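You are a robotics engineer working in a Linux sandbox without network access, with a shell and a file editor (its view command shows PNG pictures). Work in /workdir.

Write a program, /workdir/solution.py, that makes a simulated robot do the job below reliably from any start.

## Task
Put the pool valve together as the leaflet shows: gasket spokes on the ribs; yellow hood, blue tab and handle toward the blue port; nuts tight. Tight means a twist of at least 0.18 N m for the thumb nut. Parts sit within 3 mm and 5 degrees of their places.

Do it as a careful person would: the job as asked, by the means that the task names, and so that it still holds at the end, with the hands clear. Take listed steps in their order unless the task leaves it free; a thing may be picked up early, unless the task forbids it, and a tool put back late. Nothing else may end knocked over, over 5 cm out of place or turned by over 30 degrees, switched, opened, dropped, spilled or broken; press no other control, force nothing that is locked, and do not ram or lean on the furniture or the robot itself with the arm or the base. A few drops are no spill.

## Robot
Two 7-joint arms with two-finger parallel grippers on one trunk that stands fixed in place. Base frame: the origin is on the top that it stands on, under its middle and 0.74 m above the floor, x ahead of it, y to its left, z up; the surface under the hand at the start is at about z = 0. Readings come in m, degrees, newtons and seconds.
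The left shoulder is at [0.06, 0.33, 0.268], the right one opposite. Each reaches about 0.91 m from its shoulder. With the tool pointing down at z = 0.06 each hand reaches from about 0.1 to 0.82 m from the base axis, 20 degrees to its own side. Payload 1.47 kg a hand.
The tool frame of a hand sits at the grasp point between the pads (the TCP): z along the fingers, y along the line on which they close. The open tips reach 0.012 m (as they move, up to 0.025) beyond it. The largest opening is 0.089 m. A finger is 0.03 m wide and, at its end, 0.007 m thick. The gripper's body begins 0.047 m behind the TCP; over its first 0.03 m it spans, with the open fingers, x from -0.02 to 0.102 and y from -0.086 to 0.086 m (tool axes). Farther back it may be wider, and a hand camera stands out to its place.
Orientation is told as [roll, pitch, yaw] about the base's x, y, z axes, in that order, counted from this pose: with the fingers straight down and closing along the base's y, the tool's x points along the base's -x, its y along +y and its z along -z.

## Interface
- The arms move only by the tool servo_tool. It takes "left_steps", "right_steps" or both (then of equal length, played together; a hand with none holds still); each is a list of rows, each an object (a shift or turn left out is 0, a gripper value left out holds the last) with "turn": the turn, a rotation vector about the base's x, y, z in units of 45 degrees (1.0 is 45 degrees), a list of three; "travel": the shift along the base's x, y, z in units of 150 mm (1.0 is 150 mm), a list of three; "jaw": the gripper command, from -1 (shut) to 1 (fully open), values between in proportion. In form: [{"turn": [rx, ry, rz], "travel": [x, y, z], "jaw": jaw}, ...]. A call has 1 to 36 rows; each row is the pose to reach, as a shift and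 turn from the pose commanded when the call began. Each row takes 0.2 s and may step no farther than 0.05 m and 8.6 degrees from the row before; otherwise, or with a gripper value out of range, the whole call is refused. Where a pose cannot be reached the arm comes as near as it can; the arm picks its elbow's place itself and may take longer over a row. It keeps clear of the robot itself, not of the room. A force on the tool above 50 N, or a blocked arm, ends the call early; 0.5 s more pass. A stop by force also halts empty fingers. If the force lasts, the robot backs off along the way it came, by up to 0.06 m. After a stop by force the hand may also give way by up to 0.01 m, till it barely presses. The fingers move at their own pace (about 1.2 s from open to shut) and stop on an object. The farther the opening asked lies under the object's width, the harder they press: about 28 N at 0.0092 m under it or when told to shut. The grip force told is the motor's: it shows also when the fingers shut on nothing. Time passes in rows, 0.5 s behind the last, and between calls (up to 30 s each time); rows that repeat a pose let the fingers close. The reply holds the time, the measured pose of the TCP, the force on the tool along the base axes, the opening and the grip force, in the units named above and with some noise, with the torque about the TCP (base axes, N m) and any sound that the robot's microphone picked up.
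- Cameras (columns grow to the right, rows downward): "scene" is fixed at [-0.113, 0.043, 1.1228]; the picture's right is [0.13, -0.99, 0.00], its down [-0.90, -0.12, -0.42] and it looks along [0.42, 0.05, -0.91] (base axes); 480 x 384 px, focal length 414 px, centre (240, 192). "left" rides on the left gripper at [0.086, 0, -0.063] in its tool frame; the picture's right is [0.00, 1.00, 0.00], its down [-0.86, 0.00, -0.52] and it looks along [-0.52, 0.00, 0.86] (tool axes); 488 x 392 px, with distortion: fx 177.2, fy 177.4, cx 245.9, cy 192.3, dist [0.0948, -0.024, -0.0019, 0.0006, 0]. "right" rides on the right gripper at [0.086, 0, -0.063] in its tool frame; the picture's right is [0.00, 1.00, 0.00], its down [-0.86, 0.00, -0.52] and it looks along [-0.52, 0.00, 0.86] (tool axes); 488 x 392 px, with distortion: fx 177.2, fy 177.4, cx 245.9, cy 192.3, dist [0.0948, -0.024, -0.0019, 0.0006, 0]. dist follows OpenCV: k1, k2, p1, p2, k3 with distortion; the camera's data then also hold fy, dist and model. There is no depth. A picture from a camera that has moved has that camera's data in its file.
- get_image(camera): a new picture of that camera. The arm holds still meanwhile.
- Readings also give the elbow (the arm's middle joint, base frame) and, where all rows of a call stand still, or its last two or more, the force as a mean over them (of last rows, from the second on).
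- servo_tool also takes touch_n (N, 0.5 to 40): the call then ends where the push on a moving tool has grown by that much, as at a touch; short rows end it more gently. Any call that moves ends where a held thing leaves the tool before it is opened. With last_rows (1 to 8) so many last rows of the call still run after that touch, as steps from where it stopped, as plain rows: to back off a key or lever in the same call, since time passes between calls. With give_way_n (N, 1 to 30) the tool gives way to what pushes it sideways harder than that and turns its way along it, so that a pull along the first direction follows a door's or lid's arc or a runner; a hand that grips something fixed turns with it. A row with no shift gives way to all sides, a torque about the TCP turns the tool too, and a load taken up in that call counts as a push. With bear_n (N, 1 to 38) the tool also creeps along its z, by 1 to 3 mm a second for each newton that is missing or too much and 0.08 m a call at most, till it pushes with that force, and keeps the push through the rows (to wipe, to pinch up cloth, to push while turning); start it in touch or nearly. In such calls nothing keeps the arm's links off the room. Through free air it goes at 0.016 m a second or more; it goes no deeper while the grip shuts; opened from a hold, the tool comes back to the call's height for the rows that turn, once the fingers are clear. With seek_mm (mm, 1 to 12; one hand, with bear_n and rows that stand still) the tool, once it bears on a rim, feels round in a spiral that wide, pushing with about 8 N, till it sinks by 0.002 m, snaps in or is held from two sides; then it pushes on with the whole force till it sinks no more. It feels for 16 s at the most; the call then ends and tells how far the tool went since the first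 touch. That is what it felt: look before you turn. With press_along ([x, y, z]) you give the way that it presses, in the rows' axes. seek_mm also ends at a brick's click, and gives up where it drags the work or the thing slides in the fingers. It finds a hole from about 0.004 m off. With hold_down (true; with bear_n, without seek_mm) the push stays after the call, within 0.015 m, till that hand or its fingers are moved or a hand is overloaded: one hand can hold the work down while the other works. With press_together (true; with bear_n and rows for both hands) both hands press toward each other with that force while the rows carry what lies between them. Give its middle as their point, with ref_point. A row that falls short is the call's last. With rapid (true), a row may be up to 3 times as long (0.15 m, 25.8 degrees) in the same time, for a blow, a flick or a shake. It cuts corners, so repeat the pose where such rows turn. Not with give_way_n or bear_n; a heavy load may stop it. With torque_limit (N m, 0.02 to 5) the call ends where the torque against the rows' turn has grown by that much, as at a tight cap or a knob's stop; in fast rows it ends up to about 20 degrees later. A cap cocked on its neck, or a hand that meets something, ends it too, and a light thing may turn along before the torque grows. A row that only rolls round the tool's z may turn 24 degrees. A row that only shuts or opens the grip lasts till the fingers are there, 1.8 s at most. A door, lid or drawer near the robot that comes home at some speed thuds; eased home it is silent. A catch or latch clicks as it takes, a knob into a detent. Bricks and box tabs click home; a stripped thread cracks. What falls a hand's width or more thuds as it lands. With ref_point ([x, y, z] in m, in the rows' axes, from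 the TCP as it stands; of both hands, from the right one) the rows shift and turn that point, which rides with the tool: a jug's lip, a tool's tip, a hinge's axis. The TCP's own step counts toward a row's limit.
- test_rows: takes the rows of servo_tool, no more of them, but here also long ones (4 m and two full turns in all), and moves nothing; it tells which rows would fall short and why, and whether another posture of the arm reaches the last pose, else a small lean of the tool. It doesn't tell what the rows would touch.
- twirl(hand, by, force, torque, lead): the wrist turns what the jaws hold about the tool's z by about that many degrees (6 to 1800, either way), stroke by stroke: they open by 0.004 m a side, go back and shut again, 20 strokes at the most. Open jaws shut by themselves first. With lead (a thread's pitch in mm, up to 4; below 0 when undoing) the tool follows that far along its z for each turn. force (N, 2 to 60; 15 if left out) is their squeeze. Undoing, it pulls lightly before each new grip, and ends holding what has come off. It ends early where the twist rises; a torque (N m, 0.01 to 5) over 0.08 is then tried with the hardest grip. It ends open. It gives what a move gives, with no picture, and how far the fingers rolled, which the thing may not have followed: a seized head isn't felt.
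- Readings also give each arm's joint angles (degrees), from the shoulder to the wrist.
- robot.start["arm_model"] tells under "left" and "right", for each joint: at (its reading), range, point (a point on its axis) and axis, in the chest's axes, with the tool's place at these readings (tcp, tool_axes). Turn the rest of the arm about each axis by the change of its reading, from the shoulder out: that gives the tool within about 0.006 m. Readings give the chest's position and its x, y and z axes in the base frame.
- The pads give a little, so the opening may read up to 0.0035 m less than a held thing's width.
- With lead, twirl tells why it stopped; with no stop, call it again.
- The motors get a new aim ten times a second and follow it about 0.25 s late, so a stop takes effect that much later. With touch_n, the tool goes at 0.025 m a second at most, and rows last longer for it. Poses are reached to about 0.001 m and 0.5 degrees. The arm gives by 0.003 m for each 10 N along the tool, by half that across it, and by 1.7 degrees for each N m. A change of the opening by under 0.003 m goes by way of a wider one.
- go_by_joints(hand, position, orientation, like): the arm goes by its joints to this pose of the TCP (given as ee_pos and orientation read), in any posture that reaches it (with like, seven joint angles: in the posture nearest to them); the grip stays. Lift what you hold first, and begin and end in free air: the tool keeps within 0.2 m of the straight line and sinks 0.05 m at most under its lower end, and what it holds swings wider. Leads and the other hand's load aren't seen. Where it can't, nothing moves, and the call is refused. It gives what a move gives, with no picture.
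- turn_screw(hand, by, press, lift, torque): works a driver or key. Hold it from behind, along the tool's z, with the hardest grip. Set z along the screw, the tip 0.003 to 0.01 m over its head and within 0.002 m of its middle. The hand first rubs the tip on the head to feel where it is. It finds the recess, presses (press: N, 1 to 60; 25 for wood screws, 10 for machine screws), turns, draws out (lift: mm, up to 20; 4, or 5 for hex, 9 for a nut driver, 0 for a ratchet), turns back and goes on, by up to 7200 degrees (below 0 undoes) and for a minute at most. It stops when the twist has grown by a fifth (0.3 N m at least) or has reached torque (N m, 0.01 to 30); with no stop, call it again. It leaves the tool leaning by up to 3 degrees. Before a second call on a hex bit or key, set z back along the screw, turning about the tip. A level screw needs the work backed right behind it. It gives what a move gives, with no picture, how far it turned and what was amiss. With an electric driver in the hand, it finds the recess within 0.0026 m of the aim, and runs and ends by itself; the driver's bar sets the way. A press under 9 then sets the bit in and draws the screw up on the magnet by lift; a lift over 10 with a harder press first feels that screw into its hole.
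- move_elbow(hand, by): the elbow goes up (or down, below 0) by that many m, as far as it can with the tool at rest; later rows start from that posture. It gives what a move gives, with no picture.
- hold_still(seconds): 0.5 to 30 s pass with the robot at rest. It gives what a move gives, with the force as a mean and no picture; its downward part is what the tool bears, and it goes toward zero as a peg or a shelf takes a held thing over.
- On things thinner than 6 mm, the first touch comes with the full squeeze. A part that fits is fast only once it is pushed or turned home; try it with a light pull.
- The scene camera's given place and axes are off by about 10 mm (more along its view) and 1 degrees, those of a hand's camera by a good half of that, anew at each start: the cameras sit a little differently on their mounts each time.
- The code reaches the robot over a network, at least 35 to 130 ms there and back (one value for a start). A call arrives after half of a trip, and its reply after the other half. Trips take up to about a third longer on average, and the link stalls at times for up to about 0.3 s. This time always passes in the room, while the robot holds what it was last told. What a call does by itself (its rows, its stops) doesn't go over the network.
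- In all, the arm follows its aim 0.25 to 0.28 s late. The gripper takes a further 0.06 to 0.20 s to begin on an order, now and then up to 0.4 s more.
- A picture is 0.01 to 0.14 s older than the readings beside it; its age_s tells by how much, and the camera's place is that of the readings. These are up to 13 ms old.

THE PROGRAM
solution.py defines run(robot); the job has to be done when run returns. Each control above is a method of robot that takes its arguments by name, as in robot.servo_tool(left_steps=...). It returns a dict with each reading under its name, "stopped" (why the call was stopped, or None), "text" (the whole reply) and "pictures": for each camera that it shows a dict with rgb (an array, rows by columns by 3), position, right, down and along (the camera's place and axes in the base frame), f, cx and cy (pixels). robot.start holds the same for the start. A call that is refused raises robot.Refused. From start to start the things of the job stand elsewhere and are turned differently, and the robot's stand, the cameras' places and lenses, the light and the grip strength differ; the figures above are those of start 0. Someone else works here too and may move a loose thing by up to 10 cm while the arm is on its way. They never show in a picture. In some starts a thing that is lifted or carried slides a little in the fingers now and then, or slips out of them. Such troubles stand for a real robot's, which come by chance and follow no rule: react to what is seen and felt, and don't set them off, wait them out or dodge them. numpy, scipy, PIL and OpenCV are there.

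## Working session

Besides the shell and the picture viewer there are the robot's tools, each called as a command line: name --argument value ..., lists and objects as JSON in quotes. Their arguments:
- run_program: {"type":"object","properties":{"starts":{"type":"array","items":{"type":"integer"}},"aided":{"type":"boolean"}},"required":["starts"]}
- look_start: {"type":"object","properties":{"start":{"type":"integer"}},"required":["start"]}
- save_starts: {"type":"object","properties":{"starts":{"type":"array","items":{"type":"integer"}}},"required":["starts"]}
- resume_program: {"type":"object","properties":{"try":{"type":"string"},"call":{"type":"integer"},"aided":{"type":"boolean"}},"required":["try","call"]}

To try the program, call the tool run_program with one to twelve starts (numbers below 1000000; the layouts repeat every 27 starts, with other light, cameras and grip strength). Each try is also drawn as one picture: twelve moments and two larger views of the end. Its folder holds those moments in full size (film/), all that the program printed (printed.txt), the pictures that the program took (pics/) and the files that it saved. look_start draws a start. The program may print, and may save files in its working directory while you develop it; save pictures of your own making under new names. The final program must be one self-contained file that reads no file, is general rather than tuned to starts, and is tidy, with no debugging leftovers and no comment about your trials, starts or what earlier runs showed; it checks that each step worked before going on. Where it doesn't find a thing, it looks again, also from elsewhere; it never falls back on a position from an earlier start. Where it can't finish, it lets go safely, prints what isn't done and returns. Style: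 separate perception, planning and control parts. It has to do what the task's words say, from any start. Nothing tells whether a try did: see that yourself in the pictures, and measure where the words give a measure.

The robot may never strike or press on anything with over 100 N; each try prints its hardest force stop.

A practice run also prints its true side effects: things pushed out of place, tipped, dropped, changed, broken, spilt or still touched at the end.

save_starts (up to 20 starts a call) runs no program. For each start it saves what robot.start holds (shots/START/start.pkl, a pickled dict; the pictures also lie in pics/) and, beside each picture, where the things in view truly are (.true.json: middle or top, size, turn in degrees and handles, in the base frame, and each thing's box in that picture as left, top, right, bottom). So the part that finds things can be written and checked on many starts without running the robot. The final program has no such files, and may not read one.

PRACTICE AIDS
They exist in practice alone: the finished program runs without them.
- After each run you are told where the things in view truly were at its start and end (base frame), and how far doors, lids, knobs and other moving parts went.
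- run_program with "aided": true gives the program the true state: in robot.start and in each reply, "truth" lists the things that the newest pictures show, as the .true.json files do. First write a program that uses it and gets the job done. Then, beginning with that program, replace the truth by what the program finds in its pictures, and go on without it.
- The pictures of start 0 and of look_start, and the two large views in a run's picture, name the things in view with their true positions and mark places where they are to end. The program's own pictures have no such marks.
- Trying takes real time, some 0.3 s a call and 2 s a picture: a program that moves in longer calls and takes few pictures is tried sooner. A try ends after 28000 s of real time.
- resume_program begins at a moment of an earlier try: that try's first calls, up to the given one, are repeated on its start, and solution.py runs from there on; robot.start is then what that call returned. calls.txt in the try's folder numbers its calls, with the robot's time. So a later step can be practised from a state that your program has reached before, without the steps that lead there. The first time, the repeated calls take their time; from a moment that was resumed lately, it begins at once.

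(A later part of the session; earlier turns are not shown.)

```bash
cd /workdir && cat src/j_job.py
```

```text
# ======================================================================================
# Control: the job
# ======================================================================================

NUT_TWISTS = (0.31, 0.23)
ROUND_NUT, ON_NUT = 0.033, 0.0215
HEADROOM = 0.025
VALVE_TOP = 0.155
MOST_TURNS = 30
LEAST_EDGES = {"nut": 0.36, "handle": 0.36, "pin": 0.36}


class Fitter:
    """Takes the parts one by one and fits them to the valve.

    It is `shaken` after a setback, and the valve is `jolted` after an insertion that did not succeed.
    """

    def __init__(self, robot):
        self.robot, self.place = robot, Workplace(robot)
        self.scene, self.arms, self.seats = self.place.scene, self.place.arms, []
        self.shaken = self.jolted = self.squared = False

    def grasp(self, arm, thing, grip):
        """Brings the fingers in from over a grip, and shuts them."""
        goal, thing.views = thing.pose @ grip.tool, []
        if arm.tool.apart(drawn_back(goal, HOVER))[0] > 0.025:
            raise Setback(f"the {thing.kind.name} is not in front of the fingers")
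        arm.aim_fingers(grip.opening)
        arm.move(drawn_back(goal, HOVER - 0.01), speed=0.01)
        if arm.move(drawn_back(goal, 0.012), touch_n=4):
            arm.settle(drawn_back(goal, 0.012))
            arm.move(goal, touch_n=4)
        note("  at grip", (arm.tool.p - goal.p) * 1e3, arm.stopped)
        if arm.tool.apart(goal)[0] > grip.spare or not arm.clasp(thing, grip):
            thing.misses.append(goal)
            arm.set_fingers(max(grip.opening, arm.gap + 0.004))
            arm.move(drawn_back(arm.tool, HOVER), speed=0.08)
            raise Setback(f"the fingers missed the {thing.kind.name}")

    def parts_for(self, seat):
        name = seat.kind.name
        if not self.scene.loose(name):
            self.place.find(name)
        return sorted(self.scene.loose(name), key=lambda thing: np.linalg.norm(thing.middle - seat.pose.p))

    def fetch(self, parts, seat):
        """Takes up the first of the parts for a seat that a hand can get at, or first what lies on top of it."""
        for part in parts:
            thing = (self.scene.riders(part) + [part])[0]
            routes = self.place.routes(thing, seat if thing is part else None)
            pick = routes.best_pick({arm: np.linalg.norm(thing.middle - arm.tool.p) / 2 for arm in self.arms})
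            if pick:
                break
        else:
            thing.astray = True
            raise Setback(f"there is no way to take the {thing.kind.name} as it seems to lie")
        arm, grip = pick
        ready = self.place.close_in(arm, thing, grip)
        if thing is part and seat.fits(part.pose):
            self.confirm(arm, part, seat)
        elif ready:
            self.grasp(arm, thing, grip)

    def lift(self, arm, seat):
        """Takes the held thing clear of what it lay on, or back out of its seat."""
        thing = arm.held
        if seat and seat.engages(thing.pose):
            out = ((seat.goals[0].p + seat.back - thing.pose.p) @ seat.way) * seat.way
            arm.move(arm.tool.shifted(out), touch_n=15)
        clear = (VALVE_TOP if self.scene.over_valve(thing.middle) else RESTS_TOP) + HEADROOM
        rise = clear - thing.corners[:, 2].min()
        if rise > 0.005:
            arm.move(arm.tool.shifted(Z * min(0.01, rise / 2)), arm.tool.shifted(rise * Z), speed=0.08)

    def withdraw(self, arm, height):
        arm.move(arm.tool.shifted(Z * max(0.03, height - arm.tool.p[2])), speed=0.1)

    def hand_over(self, giver, leg):
        thing, taker = giver.held, self.place.other(giver)
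        self.place.travel(giver, leg.goal @ giver.grip.tool)
        self.place.regard(giver)
        taker.aim_fingers(FULL_GAP)
        self.place.travel(taker, drawn_back(thing.pose @ leg.taken.tool, HOVER), alone=False)
        self.place.regard(giver, taker)
        self.grasp(taker, thing, leg.taken)
        giver.let_go()
        giver.move(drawn_back(giver.tool, HOVER), speed=0.1)

    def set_down(self, arm, goal):
        self.place.travel(arm, goal.shifted((RESTS_TOP + HEADROOM) * Z) @ arm.grip.tool)
        self.place.regard(arm)
        arm.move(goal @ arm.grip.tool, touch_n=4)
        thing = arm.held
        arm.let_go()
        thing.pose, thing.doubts = thing.kind.canonical(thing.pose), min(thing.doubts, 1)
        self.withdraw(arm, 0.12)

    def line_up(self, arm, seat, goal):
        """Brings the held part to the start of its way in."""
        start = goal.shifted(seat.back)
        self.place.travel(arm, start.shifted(HEADROOM * Z) @ arm.grip.tool)
        if self.place.regard(arm, way=seat.way) < LEAST_EDGES.get(seat.kind.name, 0.27) and arm.held.returns < 2:
            arm.held.doubts, arm.held.returns = 2, arm.held.returns + 1
            raise Setback(f"the {seat.kind.name} is not held as planned")
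        arm.move(start @ arm.grip.tool, speed=0.05)
        arm.settle(start @ arm.grip.tool, seat.way)

    def insert(self, arm, seat, goal):
        """Pushes the held part home; where it catches, looks whether it slid, and the next time also feels for the way.

        The cover is not moved sideways for that, as it would drag the rotor round.
        """
        along = seat.way.tolist()

        def left():
            note("  insert", (arm.held.pose.p - goal.p) * 1e3, turn_between(goal.R, arm.held.pose.R), arm.force, arm.stopped)
            return (goal.p - arm.held.pose.p) @ seat.way

        def look():
            self.place.regard(arm, way=seat.way)

        def seek():
            arm.play([arm.tool], bear_n=8, seek_mm=4, press_along=along)

        def twist():
            widest = 90 * MM / seat.kind.shape.radius * 2
            turns = widest * np.sin(np.linspace(0, 2 * np.pi, 25))
            arm.play([arm.tool.turned(rotation(seat.way, turn), arm.held.pose.p) for turn in turns], bear_n=5, press_along=along)

        def start_over(higher):
            start = goal.shifted(seat.back + higher * MM * Z) @ arm.grip.tool
            arm.move(arm.tool.shifted(((start.p - arm.tool.p) @ seat.way) * seat.way), start, speed=0.03)
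            arm.settle(start, seat.way)

        feels = {"cover": [twist], "rotor": [seek, twist, seek], "handle": [seek, twist, seek]}.get(seat.kind.name, [seek])
        remedies = [look] + (feels if arm.held.doubts else [])
        if seat.kind.name == "pin":
            remedies = [partial(start_over, higher) for higher in (-2.5, 2.5, -5)]
        for remedy in [None] + remedies:
            if remedy:
                remedy()
            if left() >= 2.5 * MM:
                arm.move(arm.tool.shifted(seat.way * (left() + 0.002)), speed=left() / 4, touch_n=6 if remedy and seat.kind.name != "pin" else 3)
            if left() < 2.5 * MM:
                return
        arm.held.doubts += 2 if seat.kind.name == "pin" else 1
        raise Setback(f"the {seat.kind.name} did not go in")

    def push_home(self, arm, seat):
        """Pushes the pin up to its head with the side of the shut fingers."""
        pad, level = 0.0148, np.sign(arm.tool.R[:, 0] @ seat.way) * seat.way
        flush = Pose(seat.pose((0, 0, PIN.corners[:, 2].min() - pad)) + (tip_reach(0) - 0.005) * Z, np.c_[level, np.cross(-Z, level), -Z])
        arm.set_fingers(0.032)
        arm.move(arm.tool.shifted(-0.025 * seat.way), speed=0.05)
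        arm.move(flush.shifted(-0.012 * seat.way), speed=0.05)
        arm.set_fingers(0.0)
        arm.move(flush.shifted(0.003 * seat.way), touch_n=4)
        note("  pushed", (arm.tool.p - flush.p) * 1e3, arm.force, arm.gap, arm.stopped)
        arm.move(arm.tool.shifted(-0.008 * seat.way), speed=0.05)

    def straddle(self, arm, thing, tool, gap):
        """Lowers the parted fingers round a thing on the valve."""
        arm.aim_fingers(gap)
        self.place.travel(arm, tool.shifted(0.04 * Z))
        if not arm.move(tool, touch_n=4):
            thing.astray = not thing.placed
            raise Setback(f"the fingers met something beside the {thing.kind.name}")
        arm.settle(tool)

    def square_up(self, rotor):
        """Finds the flat of the rotor's stem by pinching it, and undoes any turn that the parts slid over it have given it."""
        self.jolted, self.squared, grips = False, True, on_stem_flat()
        cost, arm, grip = min(((cost + np.linalg.norm(rotor.middle - arm.tool.p), arm, grip) for arm in self.arms
                               for cost, grip in zip(self.place.planner(arm, rotor).pick_costs(rotor, grips), grips)), key=by_score)
        if np.isinf(cost):
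            return
        square = rotor.pose @ grip.tool
        self.straddle(arm, rotor, square, grip.opening)
        for turn in (0, 30, -30, 60, -60):
            if turn:
                arm.move(square.turned(rotation(Z, turn)))
            arm.set_fingers(0.0)
            note("  squared", arm.tool, arm.gap, arm.force, arm.torque)
            on_flat = arm.gap < grip.width + 2 * MM
            if on_flat and turn:
                arm.move(square, torque_limit=0.8)
                note("  turned back", arm.tool, arm.gap, arm.force, arm.torque, arm.stopped)
            arm.set_fingers(grip.opening)
            if on_flat:
                break
        self.withdraw(arm, 0.195)

    def wrench(self, arm, stroke, twist):
        """Turns a nut on slowly with the hardest grip; True if the twist at the wrist rose that high."""
        arm.roll(stroke, min(stroke.progress(arm.tool), stroke.span - SHORTEST_STROKE), ROUND_NUT)
        arm.set_fingers(0.0)
        note("  gripped", arm.tool, arm.gap, arm.torque, arm.force)
        turns = [arm.tool.turned(rotation(Z, -turn)) for turn in np.linspace(0, SHORTEST_STROKE, 20)]
        arm.play(turns, torque_limit=float(max(twist - arm.torque[2], 0.1)))
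        note("  wrench", twist, arm.tool, arm.gap, arm.torque, arm.force, arm.stopped)
        return "torque" in (arm.stopped or "")

    def tighten(self, nut, seat):
        """Runs a nut down its stud in long strokes with a light grip, and makes it tight; gives the arm that did it."""
        strokes = {arm: self.place.planner(arm, nut).best_stroke(seat, ROUND_NUT) for arm in self.arms}
        arm = min(self.arms, key=lambda arm: strokes[arm].cost + np.linalg.norm(nut.middle - arm.tool.p))
        stroke = strokes[arm]
        note("  strokes", arm.side, stroke.cost, stroke.start, stroke.span)
        if np.isinf(stroke.cost):
            raise Unfinished("no hand can turn a nut on its stud")
        self.straddle(arm, nut, stroke.at(stroke.span / 2), 0.04)
        stroke = arm.trimmed(stroke)
        note("  trimmed", stroke.start, stroke.span)
        for turned in range(0, 4500, stroke.span):
            arm.roll(stroke, 0, ROUND_NUT)
            free = arm.roll(stroke, stroke.span, ON_NUT, torque_limit=0.1)
            note("  stroke", arm.tool, stroke.progress(arm.tool), arm.gap, arm.force, arm.joints.round())
            if arm.gap < ON_NUT + MM:
                nut.astray = True
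                raise Setback("there is no nut on the stud")
            if (not free or turned > 2600) and any(self.wrench(arm, stroke, twist) for twist in NUT_TWISTS):
                nut.pose = seat.pose
                arm.set_fingers(0.04)
                self.withdraw(arm, 0.17)
                return arm
        nut.doubts = 2
        raise Setback("a nut did not become tight")

    def confirm(self, arm, part, seat):
        """Finishes a part that lies on its seat, and checks it there."""
        if seat.kind.name == "nut":
            arm = self.tighten(part, seat)
        if not self.place.inspect(arm, part, seat):
            raise Setback(f"the {seat.kind.name} does not sit right")
        seat.part, part.placed, self.jolted = part, True, False
        for each in self.arms:
            each.shortfalls.clear()

    def carry_on(self, arm, seat):
        """Takes the held thing one leg further."""
        thing = arm.held
        own_seat = seat if thing.kind is seat.kind else None
        self.lift(arm, own_seat)
        leg = self.place.routes(thing, own_seat).next_leg(arm, arm.grip)
        if leg is None:
            raise Unfinished(f"the {thing.kind.name} cannot be brought to its place")
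        if leg.taken:
            self.hand_over(arm, leg)
        elif not leg.seat:
            self.set_down(arm, leg.goal)
        else:
            self.line_up(arm, seat, leg.goal)
            self.jolted = True
            self.insert(arm, seat, leg.goal)
            if seat.kind.name == "spring":
                arm.settle(leg.goal.shifted(MM * Z) @ arm.grip.tool)
            arm.let_go()
            if seat.kind.name == "pin":
                self.push_home(arm, seat)
            self.withdraw(arm, 0.17 if seat.kind.name == "nut" else 0.195)
            thing.pose, thing.doubts = Pose(seat.pose.p, leg.goal.R), 0
            self.confirm(arm, thing, seat)

    def recover(self):
        """After a setback: frees the empty hands, and looks for what has gone astray."""
        for arm in self.arms:
            if not arm.held and arm.tool.p[2] < 0.18:
                arm.set_fingers(min(arm.gap + 0.01, FULL_GAP))
                self.withdraw(arm, 0.2)
        for thing in [thing for thing in self.scene.things if thing.astray]:
            self.scene.forget(thing)
            self.place.find(thing.kind.name, [thing.middle])
        self.shaken = False

    def review(self, seat):
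        """Checks that a failed insertion has left the part before it on its seat."""
        self.jolted = False
        views = self.place.look_over(seat.pose.p, 0.17)
        if views and not self.place.judge(views, seat.part, seat):
            seat.part.placed, seat.part = False, None

    def advance(self, seat):
        """Does the next thing toward filling a seat."""
        holder = next((arm for arm in self.arms if arm.held), None)
        before = self.seats[self.seats.index(seat) - 1]
        if self.shaken:
            self.recover()
        elif holder:
            self.carry_on(holder, seat)
        elif self.jolted and before.part and seat.kind.name in ("cover", "pin"):
            self.review(before)
        elif seat.kind.name == "handle" and (self.jolted or not self.squared):
            self.square_up(self.seats[1].part)
        else:
            parts = self.parts_for(seat)
            if seat.kind.name == "nut" and seat.bears(parts[0]):
                self.confirm(None, parts[0], seat)
            else:
                self.fetch(parts, seat)

    def unfilled(self):
        return [seat for seat in self.seats if not seat.part]

    def assemble(self):
        self.place.survey()
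        self.seats = seats_on(self.scene.one("body").pose)
        while self.unfilled():
            seat = self.unfilled()[0]
            seat.turns += 1
            if seat.turns > MOST_TURNS:
                raise Unfinished(f"too many setbacks with the {seat.kind.name}")
            try:
                self.advance(seat)
            except (Setback, self.robot.Refused) as setback:
                print(f"Setback: {setback}.")
                note("SETBACK", setback)
                self.shaken = True

    def leave(self):
        """Puts down what a hand still holds, and takes both hands clear."""
        for arm in self.arms:
            try:
                if arm.held:
                    self.lift(arm, None)
                    leg = self.place.routes(arm.held, None).next_leg(arm, arm.grip)
                    if leg:
                        self.set_down(arm, leg.goal)
                    else:
                        arm.move(arm.tool.shifted(-Z * arm.held.corners[:, 2].min()), touch_n=4)
                        arm.let_go()
                if arm.tool.p[2] < 0.28:
                    self.withdraw(arm, 0.3)
            except Exception as reason:
                print(f"The {arm.side} hand could not be taken clear: {reason}.")


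def run(robot):
    fitter = Fitter(robot)
    try:
        fitter.assemble()
        print("The valve is assembled.")
    except Exception as reason:
        note(traceback.format_exc())
        names = [seat.kind.name for seat in fitter.unfilled()] or ["any part"]
        print(f"Stopped: {reason}. Not fitted: {', '.join(names)}.")
    fitter.leave()
```

```bash
cd /workdir && cat src/f_reach.py src/h_arm.py
```

```text
# ======================================================================================
# Planning: where the arms can go, and by which way
# ======================================================================================


def stack(poses):
    return np.array([pose.p for pose in poses]), np.array([pose.R for pose in poses])


def facing(place, yaw, pitch=0.0):
    """A tool pose with the camera looking toward `yaw`; a positive pitch makes it look more steeply down."""
    return Pose(place, rotation(Z, yaw) @ rotation(Y, pitch) @ DOWN)


def aimed_at(target, distance, yaw, pitch=0.0):
    """The tool pose that has a target in the middle of the picture."""
    tool = facing((0, 0, 0), yaw, pitch)
    return tool.shifted(target - (tool @ CAMERA)(distance * Z))


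def drawn_back(tool, by):
    return tool.shifted(-by * tool.R[:, 2])


def raised(pose, height):
    """The pose, taken straight up to a height if it is lower."""
    return pose.shifted(Z * max(0.0, height - pose.p[2]))


class Linkage:
    """The joints of one arm."""

    def __init__(self, model, chest):
        self.zero, self.range = np.array(model["at"]), np.array(model["range"])
        self.points, self.axes = chest(model["point"]), unit(np.array(model["axis"]) @ chest.R.T)
        self.tool, self.shoulder = chest @ Pose(model["tcp"], np.array(model["tool_axes"]).T), self.points[0]

    def forward(self, joints):
        """For rows of joint angles the tool's places and axes, and each joint's place and axis."""
        turns = np.radians(joints - self.zero)[..., None] * self.axes
        turns = Rotation.from_rotvec(turns.reshape(-1, 3)).as_matrix().reshape(-1, 7, 3, 3)
        R, p, points, axes = np.tile(np.eye(3), (len(turns), 1, 1)), 0, [], []
        for i in range(7):
            points.append(R @ self.points[i] + p)
            axes.append(R @ self.axes[i])
            R = R @ turns[:, i]
            p = points[-1] - R @ self.points[i]
        return R @ self.tool.p + p, R @ self.tool.R, np.stack(points, 1), np.stack(axes, 1)

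    def solve(self, poses):
        """Joint angles with the elbow up for tool poses, and how many degrees they leave to a limit."""
        p, R = stack(poses)
        out = p - 0.2 * R[:, :, 2] - self.shoulder
        heading = np.degrees(np.arctan2(out[:, 1], out[:, 0]))
        joints = np.tile([0.0, 0, 0, 110, 0, 70, 0], (len(p), 1))
        joints[:, 0] = heading * np.sign(self.axes[0, 2])
        _, near, _, axes = self.forward(joints)
        joints[:, 6] = np.einsum("ni,ni->n", Rotation.from_matrix(R @ near.transpose(0, 2, 1)).as_rotvec(True), axes[:, 6])
        for _ in range(40):
            at, near, points, axes = self.forward(joints)
            error = np.c_[p - at, 0.2 * Rotation.from_matrix(R @ near.transpose(0, 2, 1)).as_rotvec()]
            jacobian = np.concatenate([np.cross(axes, at[:, None] - points), 0.2 * axes], 2)
            upright_elbow = -0.3 * np.radians(joints) * (0, 0, 1, 0, 0.2, 0, 0)
            rest = error - np.einsum("nji,nj->ni", jacobian, upright_elbow)
            gram = jacobian.transpose(0, 2, 1) @ jacobian + 1e-5 * np.eye(6)
            step = np.degrees(upright_elbow + (jacobian @ np.linalg.solve(gram, rest[..., None]))[..., 0])
            joints = joints + step * 20 / np.maximum(np.abs(step).max(1, keepdims=True), 20)
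            joints[:, 6] = wrap(joints[:, 6])
            joints[:, :6] = np.clip(joints[:, :6], *self.range[:6].T)
            if np.abs(step).max() < 0.1:
                break
        room = np.minimum(joints - self.range[:, 0], self.range[:, 1] - joints).min(1)
        return joints, np.where(np.linalg.norm(error, axis=1) < MM, room, -1)

    def winding(self, joints, tool):
        """How unlike the usual posture for a tool pose these joints are; above 1 the elbow or the wrist has wound up."""
        usual = self.solve([tool])[0][0]
        elbows = self.forward(np.array([joints, usual]))[2][:, 3]
        return max(np.linalg.norm(elbows[0] - elbows[1]) / 0.1, np.abs(joints - usual)[4:].max() / 45)

    def balls(self, joints):
        """Centres and radii of balls that cover the wrist, the forearm and the elbow."""
        points = self.forward(joints)[2]
        elbow, wrist, flange = points[:, 3], points[:, 5], points[:, 6]
        centres = [flange, (flange + wrist) / 2] + [wrist + share * (elbow - wrist) for share in (0, 0.25, 0.5, 0.75, 1)]
        return np.stack(centres, 1), np.array([45, 62, 55, 55, 55, 60, 70]) * MM

    def clearances(self, joints, obstacles):
        """Per posture the arm's least distance to the table and to the obstacles other than its own base."""
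        centres, radii = self.balls(joints)
        foreign = [(shape, pose) for shape, pose in obstacles if np.linalg.norm((pose.p - self.shoulder)[:2]) > 0.01]
        return np.minimum(clearances(centres, radii, foreign), (centres[..., 2] - radii).min(1) - RESTS_TOP)


@lru_cache(maxsize=None)
def hand_balls(gap):
    """Centres in the tool frame and radii of balls that cover the gripper and its camera."""
    inner, tip, balls = gap / 2 / MM, tip_reach(gap) / MM, []
    for s in (-1, 1):
        balls += [(x, s * (inner + y), tip - z, 0) for x in (-15, -7.5, 0, 7.5, 15) for y in (0, 7.5) for z in (0, 8, 20, 34)]
        balls += [(x, s * (inner + 12.5), tip - z, 0) for x in (-9, 0, 9) for z in (9, 24)]
        balls += [(x, s * (inner + 11), tip - 46, 8) for x in (-8, 8)]
        balls += [(0, s * (inner + 19), tip - 53, 10), (0, s * (inner + 26), tip - 61, 10), (0, s * (inner / 2 + 30), -65, 14)]
    balls += [(0, y, -69, 22) for y in (-30, -15, 0, 15, 30)] + [(0, 0, z, 48) for z in (-110, -145, -180)]
    balls += [(86, 0, -65, 21), (65, 0, -92, 14), (-35, 0, -100, 26)]
    balls = np.array(balls) * MM
    return balls[:, :3], balls[:, 3]


class Cloud:
    """An obstacle made of balls."""

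    def __init__(self, centres, radii):
        self.centres, self.radii = centres, radii
        self.corners = np.vstack([centres - radii[:, None], centres + radii[:, None]])

    def distance(self, points):
        return (np.linalg.norm(points[:, None] - self.centres, axis=2) - self.radii).min(1)


def arm_cloud(linkage, joints, tool, gap):
    """The room that a hand and its arm take up, with the berth that the robot keeps round their larger parts."""
    (hand, hand_radii), (arm, arm_radii) = hand_balls(round(gap, 3)), linkage.balls(joints[None])
    shoulder = linkage.shoulder + np.outer((-0.085, 0.085), linkage.forward(joints[None])[3][0, 1])
    radii = np.r_[hand_radii, arm_radii, 0.05, 0.05]
    return Cloud(np.vstack([tool(hand), arm[0], shoulder]), radii + 0.02 * (radii > 0.02)), Pose()


def clearances(centres, radii, obstacles, enough=0.04):
    """Per row of balls the least distance to the (shape, pose) obstacles, counted up to `enough`."""
    result = np.full(centres.shape[:2], enough)
    radii = np.broadcast_to(radii, result.shape)
    for shape, pose in obstacles:
        local = pose.inv(centres)
        box = np.maximum(local - shape.corners.max(0), shape.corners.min(0) - local).max(2)
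        near = box - radii < enough
        if near.any():
            distance = np.maximum(shape.distance(local[near]), box[near])
            result[near] = np.minimum(result[near], distance - radii[near])
    return result.min(1)


def carried(poses, points):
    """Tool-frame points at each of the tool poses."""
    p, R = stack(poses)
    return points @ R.transpose(0, 2, 1) + p[:, None]


def hand_clearances(poses, gap, obstacles):
    centres, radii = hand_balls(round(gap, 3))
    return clearances(carried(poses, centres), radii, obstacles)


def hand_heights(poses, gap):
    centres, radii = hand_balls(round(gap, 3))
    return (carried(poses, centres)[..., 2] - radii).min(1)


def strains(linkage, poses, obstacles):
    """Per tool pose a cost that grows toward the arm's limits, and is infinite where the arm cannot be."""
    joints, room = linkage.solve(poses)
    free = linkage.clearances(joints, obstacles)
    cost = ramp(room, 45, 5) + ramp(room, 8, 1) + ramp(free, 0.04, 0.01) + 1.5 * ramp(joints[:, 3], 70, 25)
    return np.where((room > 1) & (free > 0.01), cost + 0.001 * np.abs(joints[:, 6]), np.inf)


def swing(linkage, start, goal, gap, load, obstacles):
    """A way between two tool poses: up, round by the joints as low as is safe, and down.

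    `load` holds tool-frame points of what is carried. Gives the poses on the way, or None if there is no safe one.
    """
    centres, radii = hand_balls(round(gap, 3))
    centres, radii = np.vstack([centres, load]), np.r_[radii, np.zeros(len(load))]
    shares, best, least_at_ends = np.linspace(0, 1, 25), (-np.inf, None), None
    for height in np.arange(min(start.p[2], goal.p[2]), max(start.p[2], goal.p[2], 0.42) + 0.01, 0.02):
        ends = [raised(start, height), raised(goal, height)]
        joints, room = linkage.solve(ends)
        between = joints[0] + shares[:, None] * (joints[1] - joints[0])
        p, R = linkage.forward(between)[:2]
        p[:, 2] = ends[0].p[2] + shares * (ends[1].p[2] - ends[0].p[2])
        way = [ends[0]] + [Pose(*pose) for pose in zip(p[1:-1], R[1:-1])] + [ends[1]]
        points = carried(way, centres)
        free = np.minimum.reduce([clearances(points, radii, obstacles), linkage.clearances(between, obstacles),
                                  (points[..., 2] - radii).min(1) - RESTS_TOP])
        least_at_ends = np.minimum(free[[0, -1]], 0.004) - 0.004 if least_at_ends is None else least_at_ends
        if (free[[0, -1]] < least_at_ends).any():
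            break
        from_ends = np.linalg.norm(points - points[[0, -1], None], axis=3).max(2)
        wanted = np.minimum(0.032, (free[[0, -1], None] - 0.002 + 0.1 * from_ends).min(0))
        spare = (free - wanted).min()
        if spare > best[0] and room[1] >= 0 and free[-1] > 0 and (free > np.minimum(wanted, 0.006) - 0.002).all():
            best = spare, way + [goal]
            if spare >= 0:
                break
    return best[1]


def way_between(linkage, start, goal, *conditions):
    """One swing from pose to pose, else two by way of the open middle, else None."""
    way = swing(linkage, start, goal, *conditions)
    for place in ((0.34, goal.p[1], 0.26), (0.34, 0.0, 0.3), (0.34, start.p[1], 0.3)):
        if way is None:
            first = swing(linkage, start, Pose(place, goal.R), *conditions)
            second = first and swing(linkage, first[-1], goal, *conditions)
            way = second and first + second
    return way

# ======================================================================================
# Control: one arm
# ======================================================================================


class Setback(Exception):
    """A step went wrong in a way that a fresh look and another try may mend."""


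def spaced(start, waypoints, speed):
    """Poses for the rows of a move through waypoints, gentle at both ends; speed is in m/s."""
    poses = [start] + list(waypoints)
    costs = [max(np.linalg.norm(b.p - a.p) / (0.2 * speed), np.linalg.norm(turn_between(a.R, b.R)) / 8.2, 1e-6)
             for a, b in zip(poses, poses[1:])]
    marks = np.r_[0, np.cumsum(costs)]
    paces = np.ones(int(np.ceil(marks[-1])) + (marks[-1] > 2))
    paces[[0, -1]] = 0.5
    times = np.minimum(np.cumsum(paces) / paces.sum() * marks[-1], marks[-1])
    p, R = stack(poses)
    places = np.stack([np.interp(times, marks, axis) for axis in p.T], 1)
    return [Pose(*pose) for pose in zip(places, Slerp(marks, Rotation.from_matrix(R))(times).as_matrix())]


class Arm:
    """One arm with its gripper and camera, its latest readings and what it holds."""

    def __init__(self, robot, side):
        self.robot, self.side, self.camera, self.jaw = robot, side, Camera(), 1.0
        chest = Pose(robot.start["chest position"], np.array(robot.start["chest axes"]).T)
        self.linkage = Linkage(robot.start["arm_model"][side], chest)
        self.outward = np.sign(self.linkage.shoulder[1])
        self.held, self.grip, self.shortfalls = None, None, []
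        self.read(robot.start)

    def read(self, reply):
        reading = {name[len(self.side) + 1:]: value for name, value in reply.items() if name.startswith(self.side + "_")}
        self.tool = Pose(reading["ee_pos"], Rotation.from_euler("xyz", reading["orientation"], True).as_matrix() @ DOWN)
        self.gap, self.joints = max(reading["finger_gap"], 0.0), np.array(reading["joint angles"])
        self.force = np.array(reading.get("mean force", reading["contact_force"]))
        self.torque, self.stopped, self.text = np.array(reading["torque"]), reply["stopped"], reply["text"]
        if self.held:
            self.held.pose = self.tool @ self.grip.tool.inv
            if self.gap < max(0.5 * self.grip.width, self.grip.width - 0.009) or reading["gripper_force"] < 5:
                thing, self.held = self.held, None
                thing.astray = True
                raise Setback(f"the {thing.kind.name} slipped out of the fingers")
        return not self.stopped

    def play(self, poses, **options):
        """Runs rows to these poses, counted from where the tool is; False if something stopped them."""
        origin = self.tool
        while poses:
            turns = np.array([turn_between(origin.R, pose.R) for pose in poses[:36]])
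            count = int(np.cumprod(np.linalg.norm(turns, axis=1) < 170).sum())
            rows = [{"travel": ((pose.p - origin.p) / 0.15).tolist(), "turn": (turn / 45).tolist(), "jaw": self.jaw}
                    for pose, turn in zip(poses[:count], turns)]
            if not self.read(self.robot.servo_tool(**{self.side + "_steps": rows}, **options)):
                return False
            origin, poses = poses[count - 1], poses[count:]
            if poses and self.tool.apart(origin)[0] > 0.01:
                return False
        return True

    def move(self, *waypoints, speed=0.2, **options):
        return self.play(spaced(self.tool, waypoints, speed), **options)

    def trimmed(self, stroke):
        """The part of a stroke that the robot says it can do; the hand stands at its middle."""
        halves = []
        for way in (1, -1):
            rows = [{"turn": [0, 0, way * turn / 45]} for turn in range(8, stroke.span // 2 + 8, 8)]
            short = re.search(r"fall short: row (\d+)", self.robot.test_rows(**{self.side + "_steps": rows})["text"])
            halves.append(8 * int(short[1]) - 16 if short else stroke.span // 2)
        if sum(halves) < SHORTEST_STROKE:
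            self.shortfalls.append(self.tool)
            raise Setback(f"the {self.side} hand has no room to turn")
        return Stroke(stroke.cost, stroke.at(stroke.span / 2 - halves[0]), sum(halves))

    def roll(self, stroke, to, gap, **options):
        """Sets the fingers, then goes round a stud to so many degrees along a stroke; False if something stopped it."""
        self.aim_fingers(gap)
        degrees, shift = to - stroke.progress(self.tool), 0.6 * (stroke.at(to).p - self.tool.p)
        pace = 23 if stroke.start.tilt > 179 else 8.2
        rows = [{"travel": (share * shift / 0.15).tolist(), "turn": [0, 0, float(-share * degrees / 45)], "jaw": self.jaw}
                for share in np.linspace(0, 1, max(int(abs(degrees) / pace) + 2, 6))[:36]]
        return self.read(self.robot.servo_tool(**{self.side + "_steps": rows}, **options))

    def settle(self, pose, way=Z):
        """Corrects what is left of the way to a pose; an error along `way` counts less."""
        for _ in range(4):
            off = pose.p - self.tool.p
            if np.linalg.norm(off - 0.5 * (off @ way) * way) > 0.7 * MM or self.tool.apart(pose)[1] > 0.5:
                self.move(pose, speed=0.05)
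        note("  settled", self.tool.p - pose.p, turn_between(pose.R, self.tool.R))

    def go_by_joints(self, pose):
        """Goes to a pose in the usual posture; False if the robot cannot."""
        angles, joints = Rotation.from_matrix(pose.R @ DOWN).as_euler("xyz", True), self.linkage.solve([pose])[0][0]
        try:
            return self.read(self.robot.go_by_joints(
                hand=self.side, position=pose.p.tolist(), orientation=angles.tolist(), like=joints.tolist()))
        except self.robot.Refused:
            return False

    def aim_fingers(self, gap):
        """Sets the opening that the fingers take during the next rows."""
        self.jaw = float(np.clip(2 * gap / FULL_GAP - 1, -1, 1))

    def set_fingers(self, gap):
        self.aim_fingers(gap)
        return self.play([self.tool])

    def clasp(self, thing, grip):
        """Shuts the fingers on a thing, which they centre between them; False if it is not there."""
        self.set_fingers(0.0)
        note("  clasp", thing.kind.name, self.gap, grip.width, self.force)
        width = max(self.gap, 7 * MM) if grip.makeshift else grip.width
        if not -4.5 * MM < self.gap - width < 1.8 * MM:
            return False
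        holds = thing.pose.inv @ self.tool
        self.held = thing
        self.grip = Grip(holds @ Pose(Y * holds.inv(grip.point)[1]), grip.point, width, grip.opening,
                         clearance=-MM, makeshift=grip.makeshift)
        return True

    def let_go(self):
        self.held = None
        self.set_fingers(self.grip.opening)

    def rest(self, seconds=0.5):
        self.read(self.robot.hold_still(seconds=seconds))

    def look(self):
        self.rest()
        return View(self.robot.get_image(camera=self.side)["pictures"][self.side], self.camera, self.tool, self.gap)
```

```bash
cd /workdir && cat src/g_plan.py
```

```text
# ======================================================================================
# Planning: how to hold each part, and where it goes
# ======================================================================================

HOVER = 0.07
THREAD_LENGTH, THREAD_PITCH = 0.0065, 0.001
SHORTEST_STROKE = 56
STANCES = {"rotor": [rotation(X, 16)], "handle": [ON_SIDE, ON_SIDE.T, rotation(Y, -22)], "pin": [ON_SIDE],
           "nut": [FLAT, ON_SIDE], "spring": [FLAT, ON_SIDE]}
AROUND = [(np.array([*polar(1, turn), 0]), np.array([*polar(1, turn + 90), 0])) for turn in range(0, 180, 10)]


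class Grip:
    """A way to hold a thing: the tool's pose in the thing's frame, and the width between the pads.

    It still holds if the fingers come to a stop up to `spare` short of that pose. A grip that is
    only planned asks for more `clearance` round the hand than one that has been taken.
    In a `makeshift` one the thing may turn, so it only serves to carry it to a better place.
    """

    def __init__(self, tool, point, width, opening, spare=0.0, cost=0.0, clearance=0.8 * MM, makeshift=False):
        self.tool, self.point, self.width, self.opening = tool, point, width, opening
        self.spare, self.cost, self.clearance, self.makeshift = spare, cost, clearance, makeshift


def pinches(point, closing, down, width, play, depth, leans=(0,), rise=15.0, cost=0.0):
    """Grips round a point (mm), with the camera on either side and the tool leaning about the closing line.

    The pads' lowest corner passes the point by `depth`; at the point their edge lies at most `rise` higher.
    """
    grips = []
    for y in (closing, -closing):
        for lean in leans:
            z = rotation(y, lean) @ down
            x, sine, cosine = np.cross(y, z), np.sin(np.radians(abs(lean))), np.cos(np.radians(lean))
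            along = min(15.0, rise / max(sine, 1e-6))
            edge = np.add(point, (depth - along * sine) * down) + (15 - along) * np.sign(lean) * x
            place = edge * MM - tip_reach(width * MM) * z
            grips.append(Grip(Pose(place, np.c_[x, y, z]), np.multiply(point, MM), width * MM, (width + play) * MM,
                              max(2.5, 0.7 * min(depth, 8)) * MM, cost + abs(lean) / 30))
    return grips


def round_pinches(height, width, play, depth, leans, rise=15.0, cost=0.0):
    return [grip for _, closing in AROUND
            for grip in pinches((0, 0, height), closing, -Z, width, play, depth, leans, rise, cost)]


def slanted_pinches(height, width):
    """Grips that serve a short cylinder both when it stands and when it lies."""
    return [grip for out, closing in AROUND[::9] for side in (-1, 1) for end in (-1, 1)
            for grip in pinches((0, 0, height), closing, unit(side * out + end * Z), width, 14, 0.5, cost=2.0)]


def lying_pinches(height, width, leans, endwise=False):
    """Grips across a short cylinder that lies, or on its two ends, for places too tight for a slanted hand."""
    return [grip for out, closing in AROUND[::9] for side in (-1, 1)
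            for grip in pinches((0, 0, height), Z if endwise else closing, side * out, width, 12, 5, leans, cost=2.0)]


def on_stem_flat(leans=(0,)):
    return pinches((0, 0, 79), Y, -Z, 7.6, 24, 9, leans)


def over_cheeks(down):
    """Grips on either end of the pin's head, which lean so that the pads pass over the cheeks of its cradle."""
    return [grip for end, depth, way in ((-16, 6.3, 1), (-4.4, 4.8, -1))
            for grip in pinches((0, 0, end), np.cross(Z, down), down, 16, 5, depth, (-18, 18)) if way * grip.tool.R[2, 2] > 0]


def makeshift_grips(thing):
    """Grips from above in every direction, for a small thing that lies where its proper grips have no room."""
    shape, middle, grips = thing.kind.shape, thing.middle / MM, []
    points = thing.pose(np.vstack([shape.inner, shape.corners])) / MM - middle
    depth = min(middle[2] - thing.corners[:, 2].min() / MM - 2, 7)
    for (out, closing), aside in product(AROUND, (0, -10, 10, -20, 20)):
        between = points[np.abs(points @ out - aside) < 15]
        if abs(aside) + 2 < shape.radius / MM and len(between) and np.ptp(between @ out) > 11:
            low, high = (between @ closing).min(), (between @ closing).max()
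            grips += pinches(middle + aside * out + (low + high) / 2 * closing, closing, -Z, high - low, 7, depth,
                             (0,) if aside else (0, -20, 20), depth, (high - low + abs(aside)) / 20)
    return [Grip(thing.pose.inv @ grip.tool, thing.pose.inv(grip.point), grip.width, 0.004 * np.ceil(grip.opening / 0.004),
                 grip.spare, grip.cost, makeshift=True) for grip in grips]


@lru_cache(maxsize=None)
def grips_for(name, on_rest):
    """The grips for a kind of thing; `on_rest` tells that it lies on a wooden rest."""
    few, many = (0, -15, 15), (0, -15, 15, -28, 28)
    most = (*many, -7, 7, -40, 40)
    if name == "gasket":
        return [grip for turn in range(0, 360, 60) for grip in pinches(
            (*polar(30, turn), 4), np.array([*polar(1, turn + 90), 0]), -Z, 7.1, 7.5, 2.7, few)]
    if name == "rotor":
        return on_stem_flat(many) + round_pinches(50, 17.8, 20, 14, (0, -20, 20, -40, 40), cost=1.0)
    if name == "washer":
        return round_pinches(3, 34, 12, 1.8, most, rise=1.8)
    if name == "spring":
        return round_pinches(12, 30, 16, 6, most, rise=5) + slanted_pinches(12, 30) + lying_pinches(12, 30, many)
    if name == "cover":
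        return round_pinches(26, 52, 22, 13, many)
    if name == "nut":
        knob_down = [grip for _, closing in AROUND[::9] for grip in pinches((0, 0, 11.5), closing, Z, 25.2, 14, 4.3, (-45, 45), 4.3)]
        return (round_pinches(11.5, 25.2, 16, 7, most, rise=5) + slanted_pinches(11.5, 25.2) + knob_down
                + lying_pinches(11.5, 25.2, many) + lying_pinches(8.5, 17, many, endwise=True))
    if name == "handle":
        return [grip for x, cost in ((-4, 0), (32, 0.6)) for grip in pinches((x, 0, 12), Y, -Z, 25.2, 17, 8, many, cost=cost)] + [
            grip for x, z, slope, width, cost in ((33, 12, 0, 22.8, 0), (95, 16.7, 10.5, 17, 0.6)) for side in (-Y, Y)
            for grip in pinches((x, 0, z), rotation(Y, -slope) @ Z, side, width, 18, 8, many, cost=cost)] + [
            grip for side in (-Y, Y) for grip in pinches((63.7, 0, -17.5), X, side, 19.7, 14, 7, cost=2.5)]
    return [grip for down in (X, Y, -X, -Y) for grip in over_cheeks(down) + (
        [] if on_rest else pinches((0, 0, -16), np.cross(Z, down), down, 16, 12, 4.5))]


class Seat:
    """Where a part belongs on the valve, and the way along which it gets there from `run` m before.

    The hand brings it to within `short` m of there, and something else does the rest.
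    """

    def __init__(self, name, pose, run, way=-Z, short=0.0):
        self.kind, self.pose, self.way, self.back = KINDS[name], pose, way, -way * (run - short)
        self.part, self.turns = None, 0
        self.goals = [pose.shifted(-way * short) @ upright(0, 0, 0, turn) for turn in range(0, 360, self.kind.period or 15)]

    def miss(self, pose):
        """By how many m and degrees a part at this pose is off the seat; a small part's play counts less."""
        local = self.pose.inv @ pose
        twist = abs(wrap(local.yaw, self.kind.period)) if self.kind.period else 0.0
        if self.kind.shape.small:
            return np.linalg.norm(local.p * (0.6, 0.6, 1.2)), 0.6 * local.tilt
        return np.linalg.norm(local.p), np.hypot(local.tilt, twist)

    def fits(self, pose, most_shift=0.004, most_turn=4.0):
        shift, turn = self.miss(pose)
        return shift < most_shift and turn < most_turn

    def engages(self, pose):
        """Whether a part at this pose is somewhere on its way in."""
        off = pose.p - self.goals[0].p
        return np.linalg.norm(np.cross(off, self.way)) < 0.008 and (self.back - off) @ self.way < 0

    def bears(self, nut):
        """Whether a nut stands on this stud; from above its two ends are hard to tell apart."""
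        return np.linalg.norm((nut.middle - self.pose.p)[:2]) < 0.008 and abs(nut.pose.R[2, 2]) > 0.9 and nut.doubts < 2


def seats_on(body):
    """The leaflet's steps in their order; x of the body points to its blue port."""
    def at(height, place=(0, 0)):
        return body @ Pose(np.array([place[0], place[1], height]) * MM)

    return [Seat("gasket", at(50), 0.044), Seat("rotor", at(60), 0.036), Seat("washer", at(78.3), 0.079, short=0.002),
            Seat("spring", at(84.3), 0.073), Seat("cover", at(85), 0.071),
            *[Seat("nut", at(93, stud), 0.02, short=THREAD_LENGTH) for stud in STUDS], Seat("handle", at(127), 0.03),
            Seat("pin", at(139.4, (0, -12.2)) @ Pose(R=rotation(X, -90)), 0.038, way=body.R @ Y)]


class Stroke:
    """A sweep of the hand round a stud: from a pose, clockwise by `span` degrees."""

    def __init__(self, cost, start, span):
        self.cost, self.start, self.span = cost, start, span

    def at(self, degrees):
        """The tool's pose so far along; it sinks with the thread."""
        return self.start.turned(rotation(Z, -degrees)).shifted(THREAD_PITCH * (self.span / 2 - degrees) / 360 * Z)

    def progress(self, tool):
        return wrap(self.start.yaw - tool.yaw - self.span / 2) + self.span / 2


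class Planner:
    """Rates one arm's poses among the obstacles; a cost is infinite where something cannot be done.

    `shortfalls` lists the poses that the arm has failed to reach.
    """

    def __init__(self, linkage, obstacles, table, shortfalls):
        self.linkage, self.obstacles, self.table, self.shortfalls = linkage, obstacles, table, shortfalls

    def risks(self, tools):
        """Per tool pose a cost for being near the other arm's base, or like a pose that was not reached; twice rules it out."""
        p, R = stack(tools)
        from_base = carried(tools, np.array([-0.15 * Z, CAMERA.p]))[..., :2] - self.linkage.shoulder[:2] * (1, -1)
        cost = 2 * ramp(np.linalg.norm(from_base, axis=2) + (0, 0.04), 0.24, 0.16).max(1)
        failures = sum((ramp(np.linalg.norm(p - pose.p, axis=1), 0.1, 0.03) * ramp((R * pose.R).sum((1, 2)), 1.5, 2.9)
                        for pose in self.shortfalls), np.zeros(len(p)))
        return np.where(failures < 1.8, cost + 3 * failures, np.inf)

    def costs(self, tools, gap, backs, least=0.8 * MM):
        """Per tool pose the cost of being there and of backing away from it by its vector."""
        tools, backs = np.array(tools), np.broadcast_to(backs, (len(tools), 3))
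        line = [[tool.shifted(share * back) for tool, back in zip(tools, backs)] for share in (0, 0.2, 0.5, 1)]
        free = np.min([hand_clearances(poses, gap, self.obstacles) for poses in line], axis=0)
        lean = np.array([180 - tool.tilt for tool in tools])
        costs = np.where((free > least) & (hand_heights(tools, gap) > 0.5 * MM) & (lean < 65),
                         ramp(free, least + 0.007, least) + lean / 40, np.inf)
        fine = np.flatnonzero(np.isfinite(costs))
        if len(fine):
            ends = [poses[i] for poses in (line[0], line[-1]) for i in fine]
            costs[fine] += (strains(self.linkage, ends, self.obstacles) + self.risks(ends)).reshape(2, -1).max(0)
        return costs

    def pick_costs(self, thing, grips):
        costs = np.array([grip.cost for grip in grips])
        for opening in {grip.opening for grip in grips}:
            group = [i for i, grip in enumerate(grips) if grip.opening == opening]
            tools = [thing.pose @ grips[i].tool for i in group]
            costs[group] += self.costs(tools, opening, [-HOVER * tool.R[:, 2] for tool in tools])
            points = carried(tools, hand_balls(round(opening, 3))[0])
            near_rest = ramp(self.table.from_rests(points), 0.012, 0.002) * (points[..., 2] < RESTS_TOP)
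            costs[group] += near_rest.sum(1) / 8
            p, R = stack(tools)
            for miss in thing.misses:
                alike = ramp(np.abs(R[:, :, 1] @ miss.R[:, 1]), 0.75, 1) * ramp(R[:, :, 2] @ miss.R[:, 2], 0.9, 1)
                costs[group] += 1.5 * alike * ramp(np.linalg.norm(p - miss.p, axis=1), 0.025, 0.005)
        return costs

    def best_placing(self, grip, goals, back):
        """The cost and the best of the goals for a thing that is held with this grip."""
        costs = self.costs([goal @ grip.tool for goal in goals], grip.opening, back, grip.clearance)
        return costs.min(), goals[costs.argmin()]

    def best_stroke(self, seat, gap):
        """A long and easy stroke round a nut's stud; near an arm's base only a leaning hand has one."""
        strokes, spans = [], np.arange(SHORTEST_STROKE, 320, 8)
        for lean in (0, -10, 10, -20, 20):
            tools = [facing(seat.pose((0, 0, (30 + abs(lean) / 10) * MM)), -turn, lean) for turn in range(0, 360, 8)]
            costs = self.costs(tools, gap, HOVER * Z) + 2 * self.risks(tools) + 2 * bool(lean)
            joints = self.linkage.solve(tools)[0]
            costs[(np.abs(joints[:, 6]) > 158) | (np.abs(joints - np.roll(joints, 1, 0)).max(1) > 25)] = np.inf
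            for first, tool in enumerate(tools):
                totals = (np.cumsum(np.roll(costs, -first))[spans // 8] * 8 + 1000) / spans
                strokes.append(Stroke(totals.min(), tool, int(spans[totals.argmin()])))
        return cheapest(strokes)

    def free_spots(self, kind, near, count=3):
        """Places on the bare table where a thing may be set down, roomy ones near a point first."""
        spots = table_grid(WORK_AREA, 0.03).reshape(-1, 3)
        reach = np.linalg.norm((spots - self.linkage.shoulder)[:, :2], axis=1)
        spots = spots[(reach > 0.25) & (reach < 0.55) & (self.table.inside(spots) > 0.12) & (spots[:, 0] > 0.15)]
        room = np.minimum(self.table.from_clutter(spots), clearances(spots[:, None] + 0.005 * Z, 0.0, self.obstacles, 0.2))
        room -= kind.shape.radius
        order = np.argsort(np.linalg.norm(spots - near, axis=1) + ramp(room, 0.06, 0.0))
        return spots[order][room[order] > 0.005][:count]

    def best_look(self, poses, gap=FULL_GAP):
        """The first of the poses that is easy to reach, else the easiest, else None."""
        costs = self.costs(poses, gap, 0.02 * Z, least=0.012) - [(180 - pose.tilt) / 40 for pose in poses]
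        return poses[(np.maximum(costs, 0.6) + 0.01 * np.arange(len(poses))).argmin()] if np.isfinite(costs.min()) else None


def grips_agree(first, second):
    """Whether two hands can hold a thing at once with these grips, and each can come and go."""
    if not 70 < angle_between(first.tool.R[:, 2], second.tool.R[:, 2]) < 130:
        return False
    for staying, moving in ((first, second), (second, first)):
        centres, radii = hand_balls(round(staying.width + 0.006, 3))
        line = [drawn_back(moving.tool, by) for by in (0, 0.015, 0.04)]
        if hand_clearances(line, moving.opening, [(Cloud(centres, radii), staying.tool)]).min() < 0.005:
            return False
    return True


def best_meeting(giver, taker, given, taken, thing):
    """The cost and the pose of a thing at which two hands, leaning evenly, can both hold it."""
    level = Rotation.align_vectors([-Z], [unit(given.R[:, 2] + taken.R[:, 2])])[0].as_matrix()
    across, apart = level @ (taken.R[:, 2] - given.R[:, 2]), giver.linkage.shoulder - taker.linkage.shoulder
    square_on = np.degrees(np.arctan2(apart[1], apart[0]) - np.arctan2(across[1], across[0]))
    poses = [Pose((x, y, z), rotation(Z, square_on + turn) @ level) for x in (0.3, 0.38, 0.46) for y in (-0.12, 0, 0.12)
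             for z in (0.13, 0.21) for turn in (0, -25, 25)]
    costs = np.array([np.linalg.norm(pose.p - thing.middle) + 4 * pose.p[2] for pose in poses])
    for planner, holds in ((giver, given), (taker, taken)):
        tools = [pose @ holds for pose in poses]
        costs += planner.costs(tools, 0.045, [-HOVER * tool.R[:, 2] for tool in tools], least=0.025)
    costs[clearances(carried(poses, thing.kind.shape.corners), 0.0, giver.obstacles) < 0.02] = np.inf
    return costs.min(), poses[costs.argmin()]


class Leg:
    """Where a held thing goes next: onto its seat, into the other hand with the grip `taken`, or onto the table."""

    def __init__(self, cost, goal=None, seat=None, taken=None):
        self.cost, self.goal, self.seat, self.taken = cost, goal, seat, taken


def cheapest(legs):
    return min(legs, key=lambda leg: leg.cost, default=Leg(np.inf))


class Routes:
    """The ways for a thing to go, best first: straight to its seat, through the other hand, or by the table.

    `planners` has a planner for each of the two hands. Without a seat the thing is only put aside,
    and one whose hold is in doubt goes by the table if it can.
    """

    def __init__(self, planners, thing, seat):
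        self.planners, self.thing, self.seat = planners, thing, seat
        self.grips = grips_for(thing.kind.name, 0.013 < thing.middle[2] < RESTS_TOP)
        onward = [self.to_seat, self.to_other_hand] if seat else []
        aside = [partial(self.to_table, stance) for stance in STANCES.get(thing.kind.name, [FLAT])]
        self.ways = aside + onward if thing.doubts > 1 else onward + aside

    def to_seat(self, hand, grip):
        return Leg(*self.planners[hand].best_placing(grip, self.seat.goals, self.seat.back), seat=self.seat)

    def to_other_hand(self, hand, grip):
        other = next(other for other in self.planners if other is not hand)
        offers = sorted(((taken.cost + self.to_seat(other, taken).cost, taken) for taken in self.grips
                         if grips_agree(grip, taken)), key=by_score)
        legs = []
        for onward, taken in offers[:3]:
            cost, meeting = best_meeting(self.planners[hand], self.planners[other], grip.tool, taken.tool, self.thing)
            legs.append(Leg(cost + onward, meeting, taken=taken))
        return cheapest(legs)

    def to_table(self, stance, hand, grip):
        kind, planner = self.thing.kind, self.planners[hand]
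        spins = [stance @ rotation(Z, spin) for spin in range(0, 360, 360 if kind.period else 90)]
        spin = min(spins, key=lambda R: (R @ grip.tool.R)[2, 2])
        rests = [resting(kind.shape, rotation(Z, yaw) @ spin) for yaw in range(0, 360, 30)]
        goals = [rest.shifted(spot) for spot in planner.free_spots(kind, self.thing.middle) for rest in rests]
        if not goals:
            return Leg(np.inf)
        drop = max(0.0, MM - hand_heights([goals[0] @ grip.tool], grip.opening)[0])
        cost, goal = planner.best_placing(grip, [goal.shifted(drop * Z) for goal in goals], HOVER * Z)
        return Leg(cost + drop / 0.005 if drop < 0.008 else np.inf, goal)

    def to_table_unturned(self, hand, grip):
        return self.to_table(self.thing.pose.R, hand, grip)

    def next_leg(self, hand, grip):
        """The best leg for a thing that is in hand, or None."""
        legs = (way(hand, grip) for way in ([] if grip.makeshift else self.ways) + [self.to_table_unturned])
        return next((leg for leg in legs if np.isfinite(leg.cost)), None)

    def best_pick(self, surcharges):
        """The hand and the grip with which the best way begins, or None."""
        pick = self.best_among(self.grips, self.ways, surcharges)
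        if pick is None and self.thing.kind.shape.small:
            return self.best_among(makeshift_grips(self.thing), [self.to_table_unturned], surcharges)
        return pick

    def best_among(self, grips, ways, surcharges):
        picks = sorted(((cost + surcharges[hand], hand, grip) for hand, planner in self.planners.items()
                        for cost, grip in zip(planner.pick_costs(self.thing, grips), grips) if np.isfinite(cost)), key=by_score)
        for way in ways:
            least, best = np.inf, None
            for cost, hand, grip in picks[:80]:
                if cost + 0.3 < least and (best is None or way != self.to_other_hand or cost < picks[0][0] + 0.7):
                    total = cost + way(hand, grip).cost
                    if total < least:
                        least, best = total, (hand, grip)
            if best:
                note("choose", self.thing.kind.name, self.thing.pose, getattr(way, "__name__", "table"), least, best[0].side, self.thing.pose @ best[1].tool)
                return best
        return None
```

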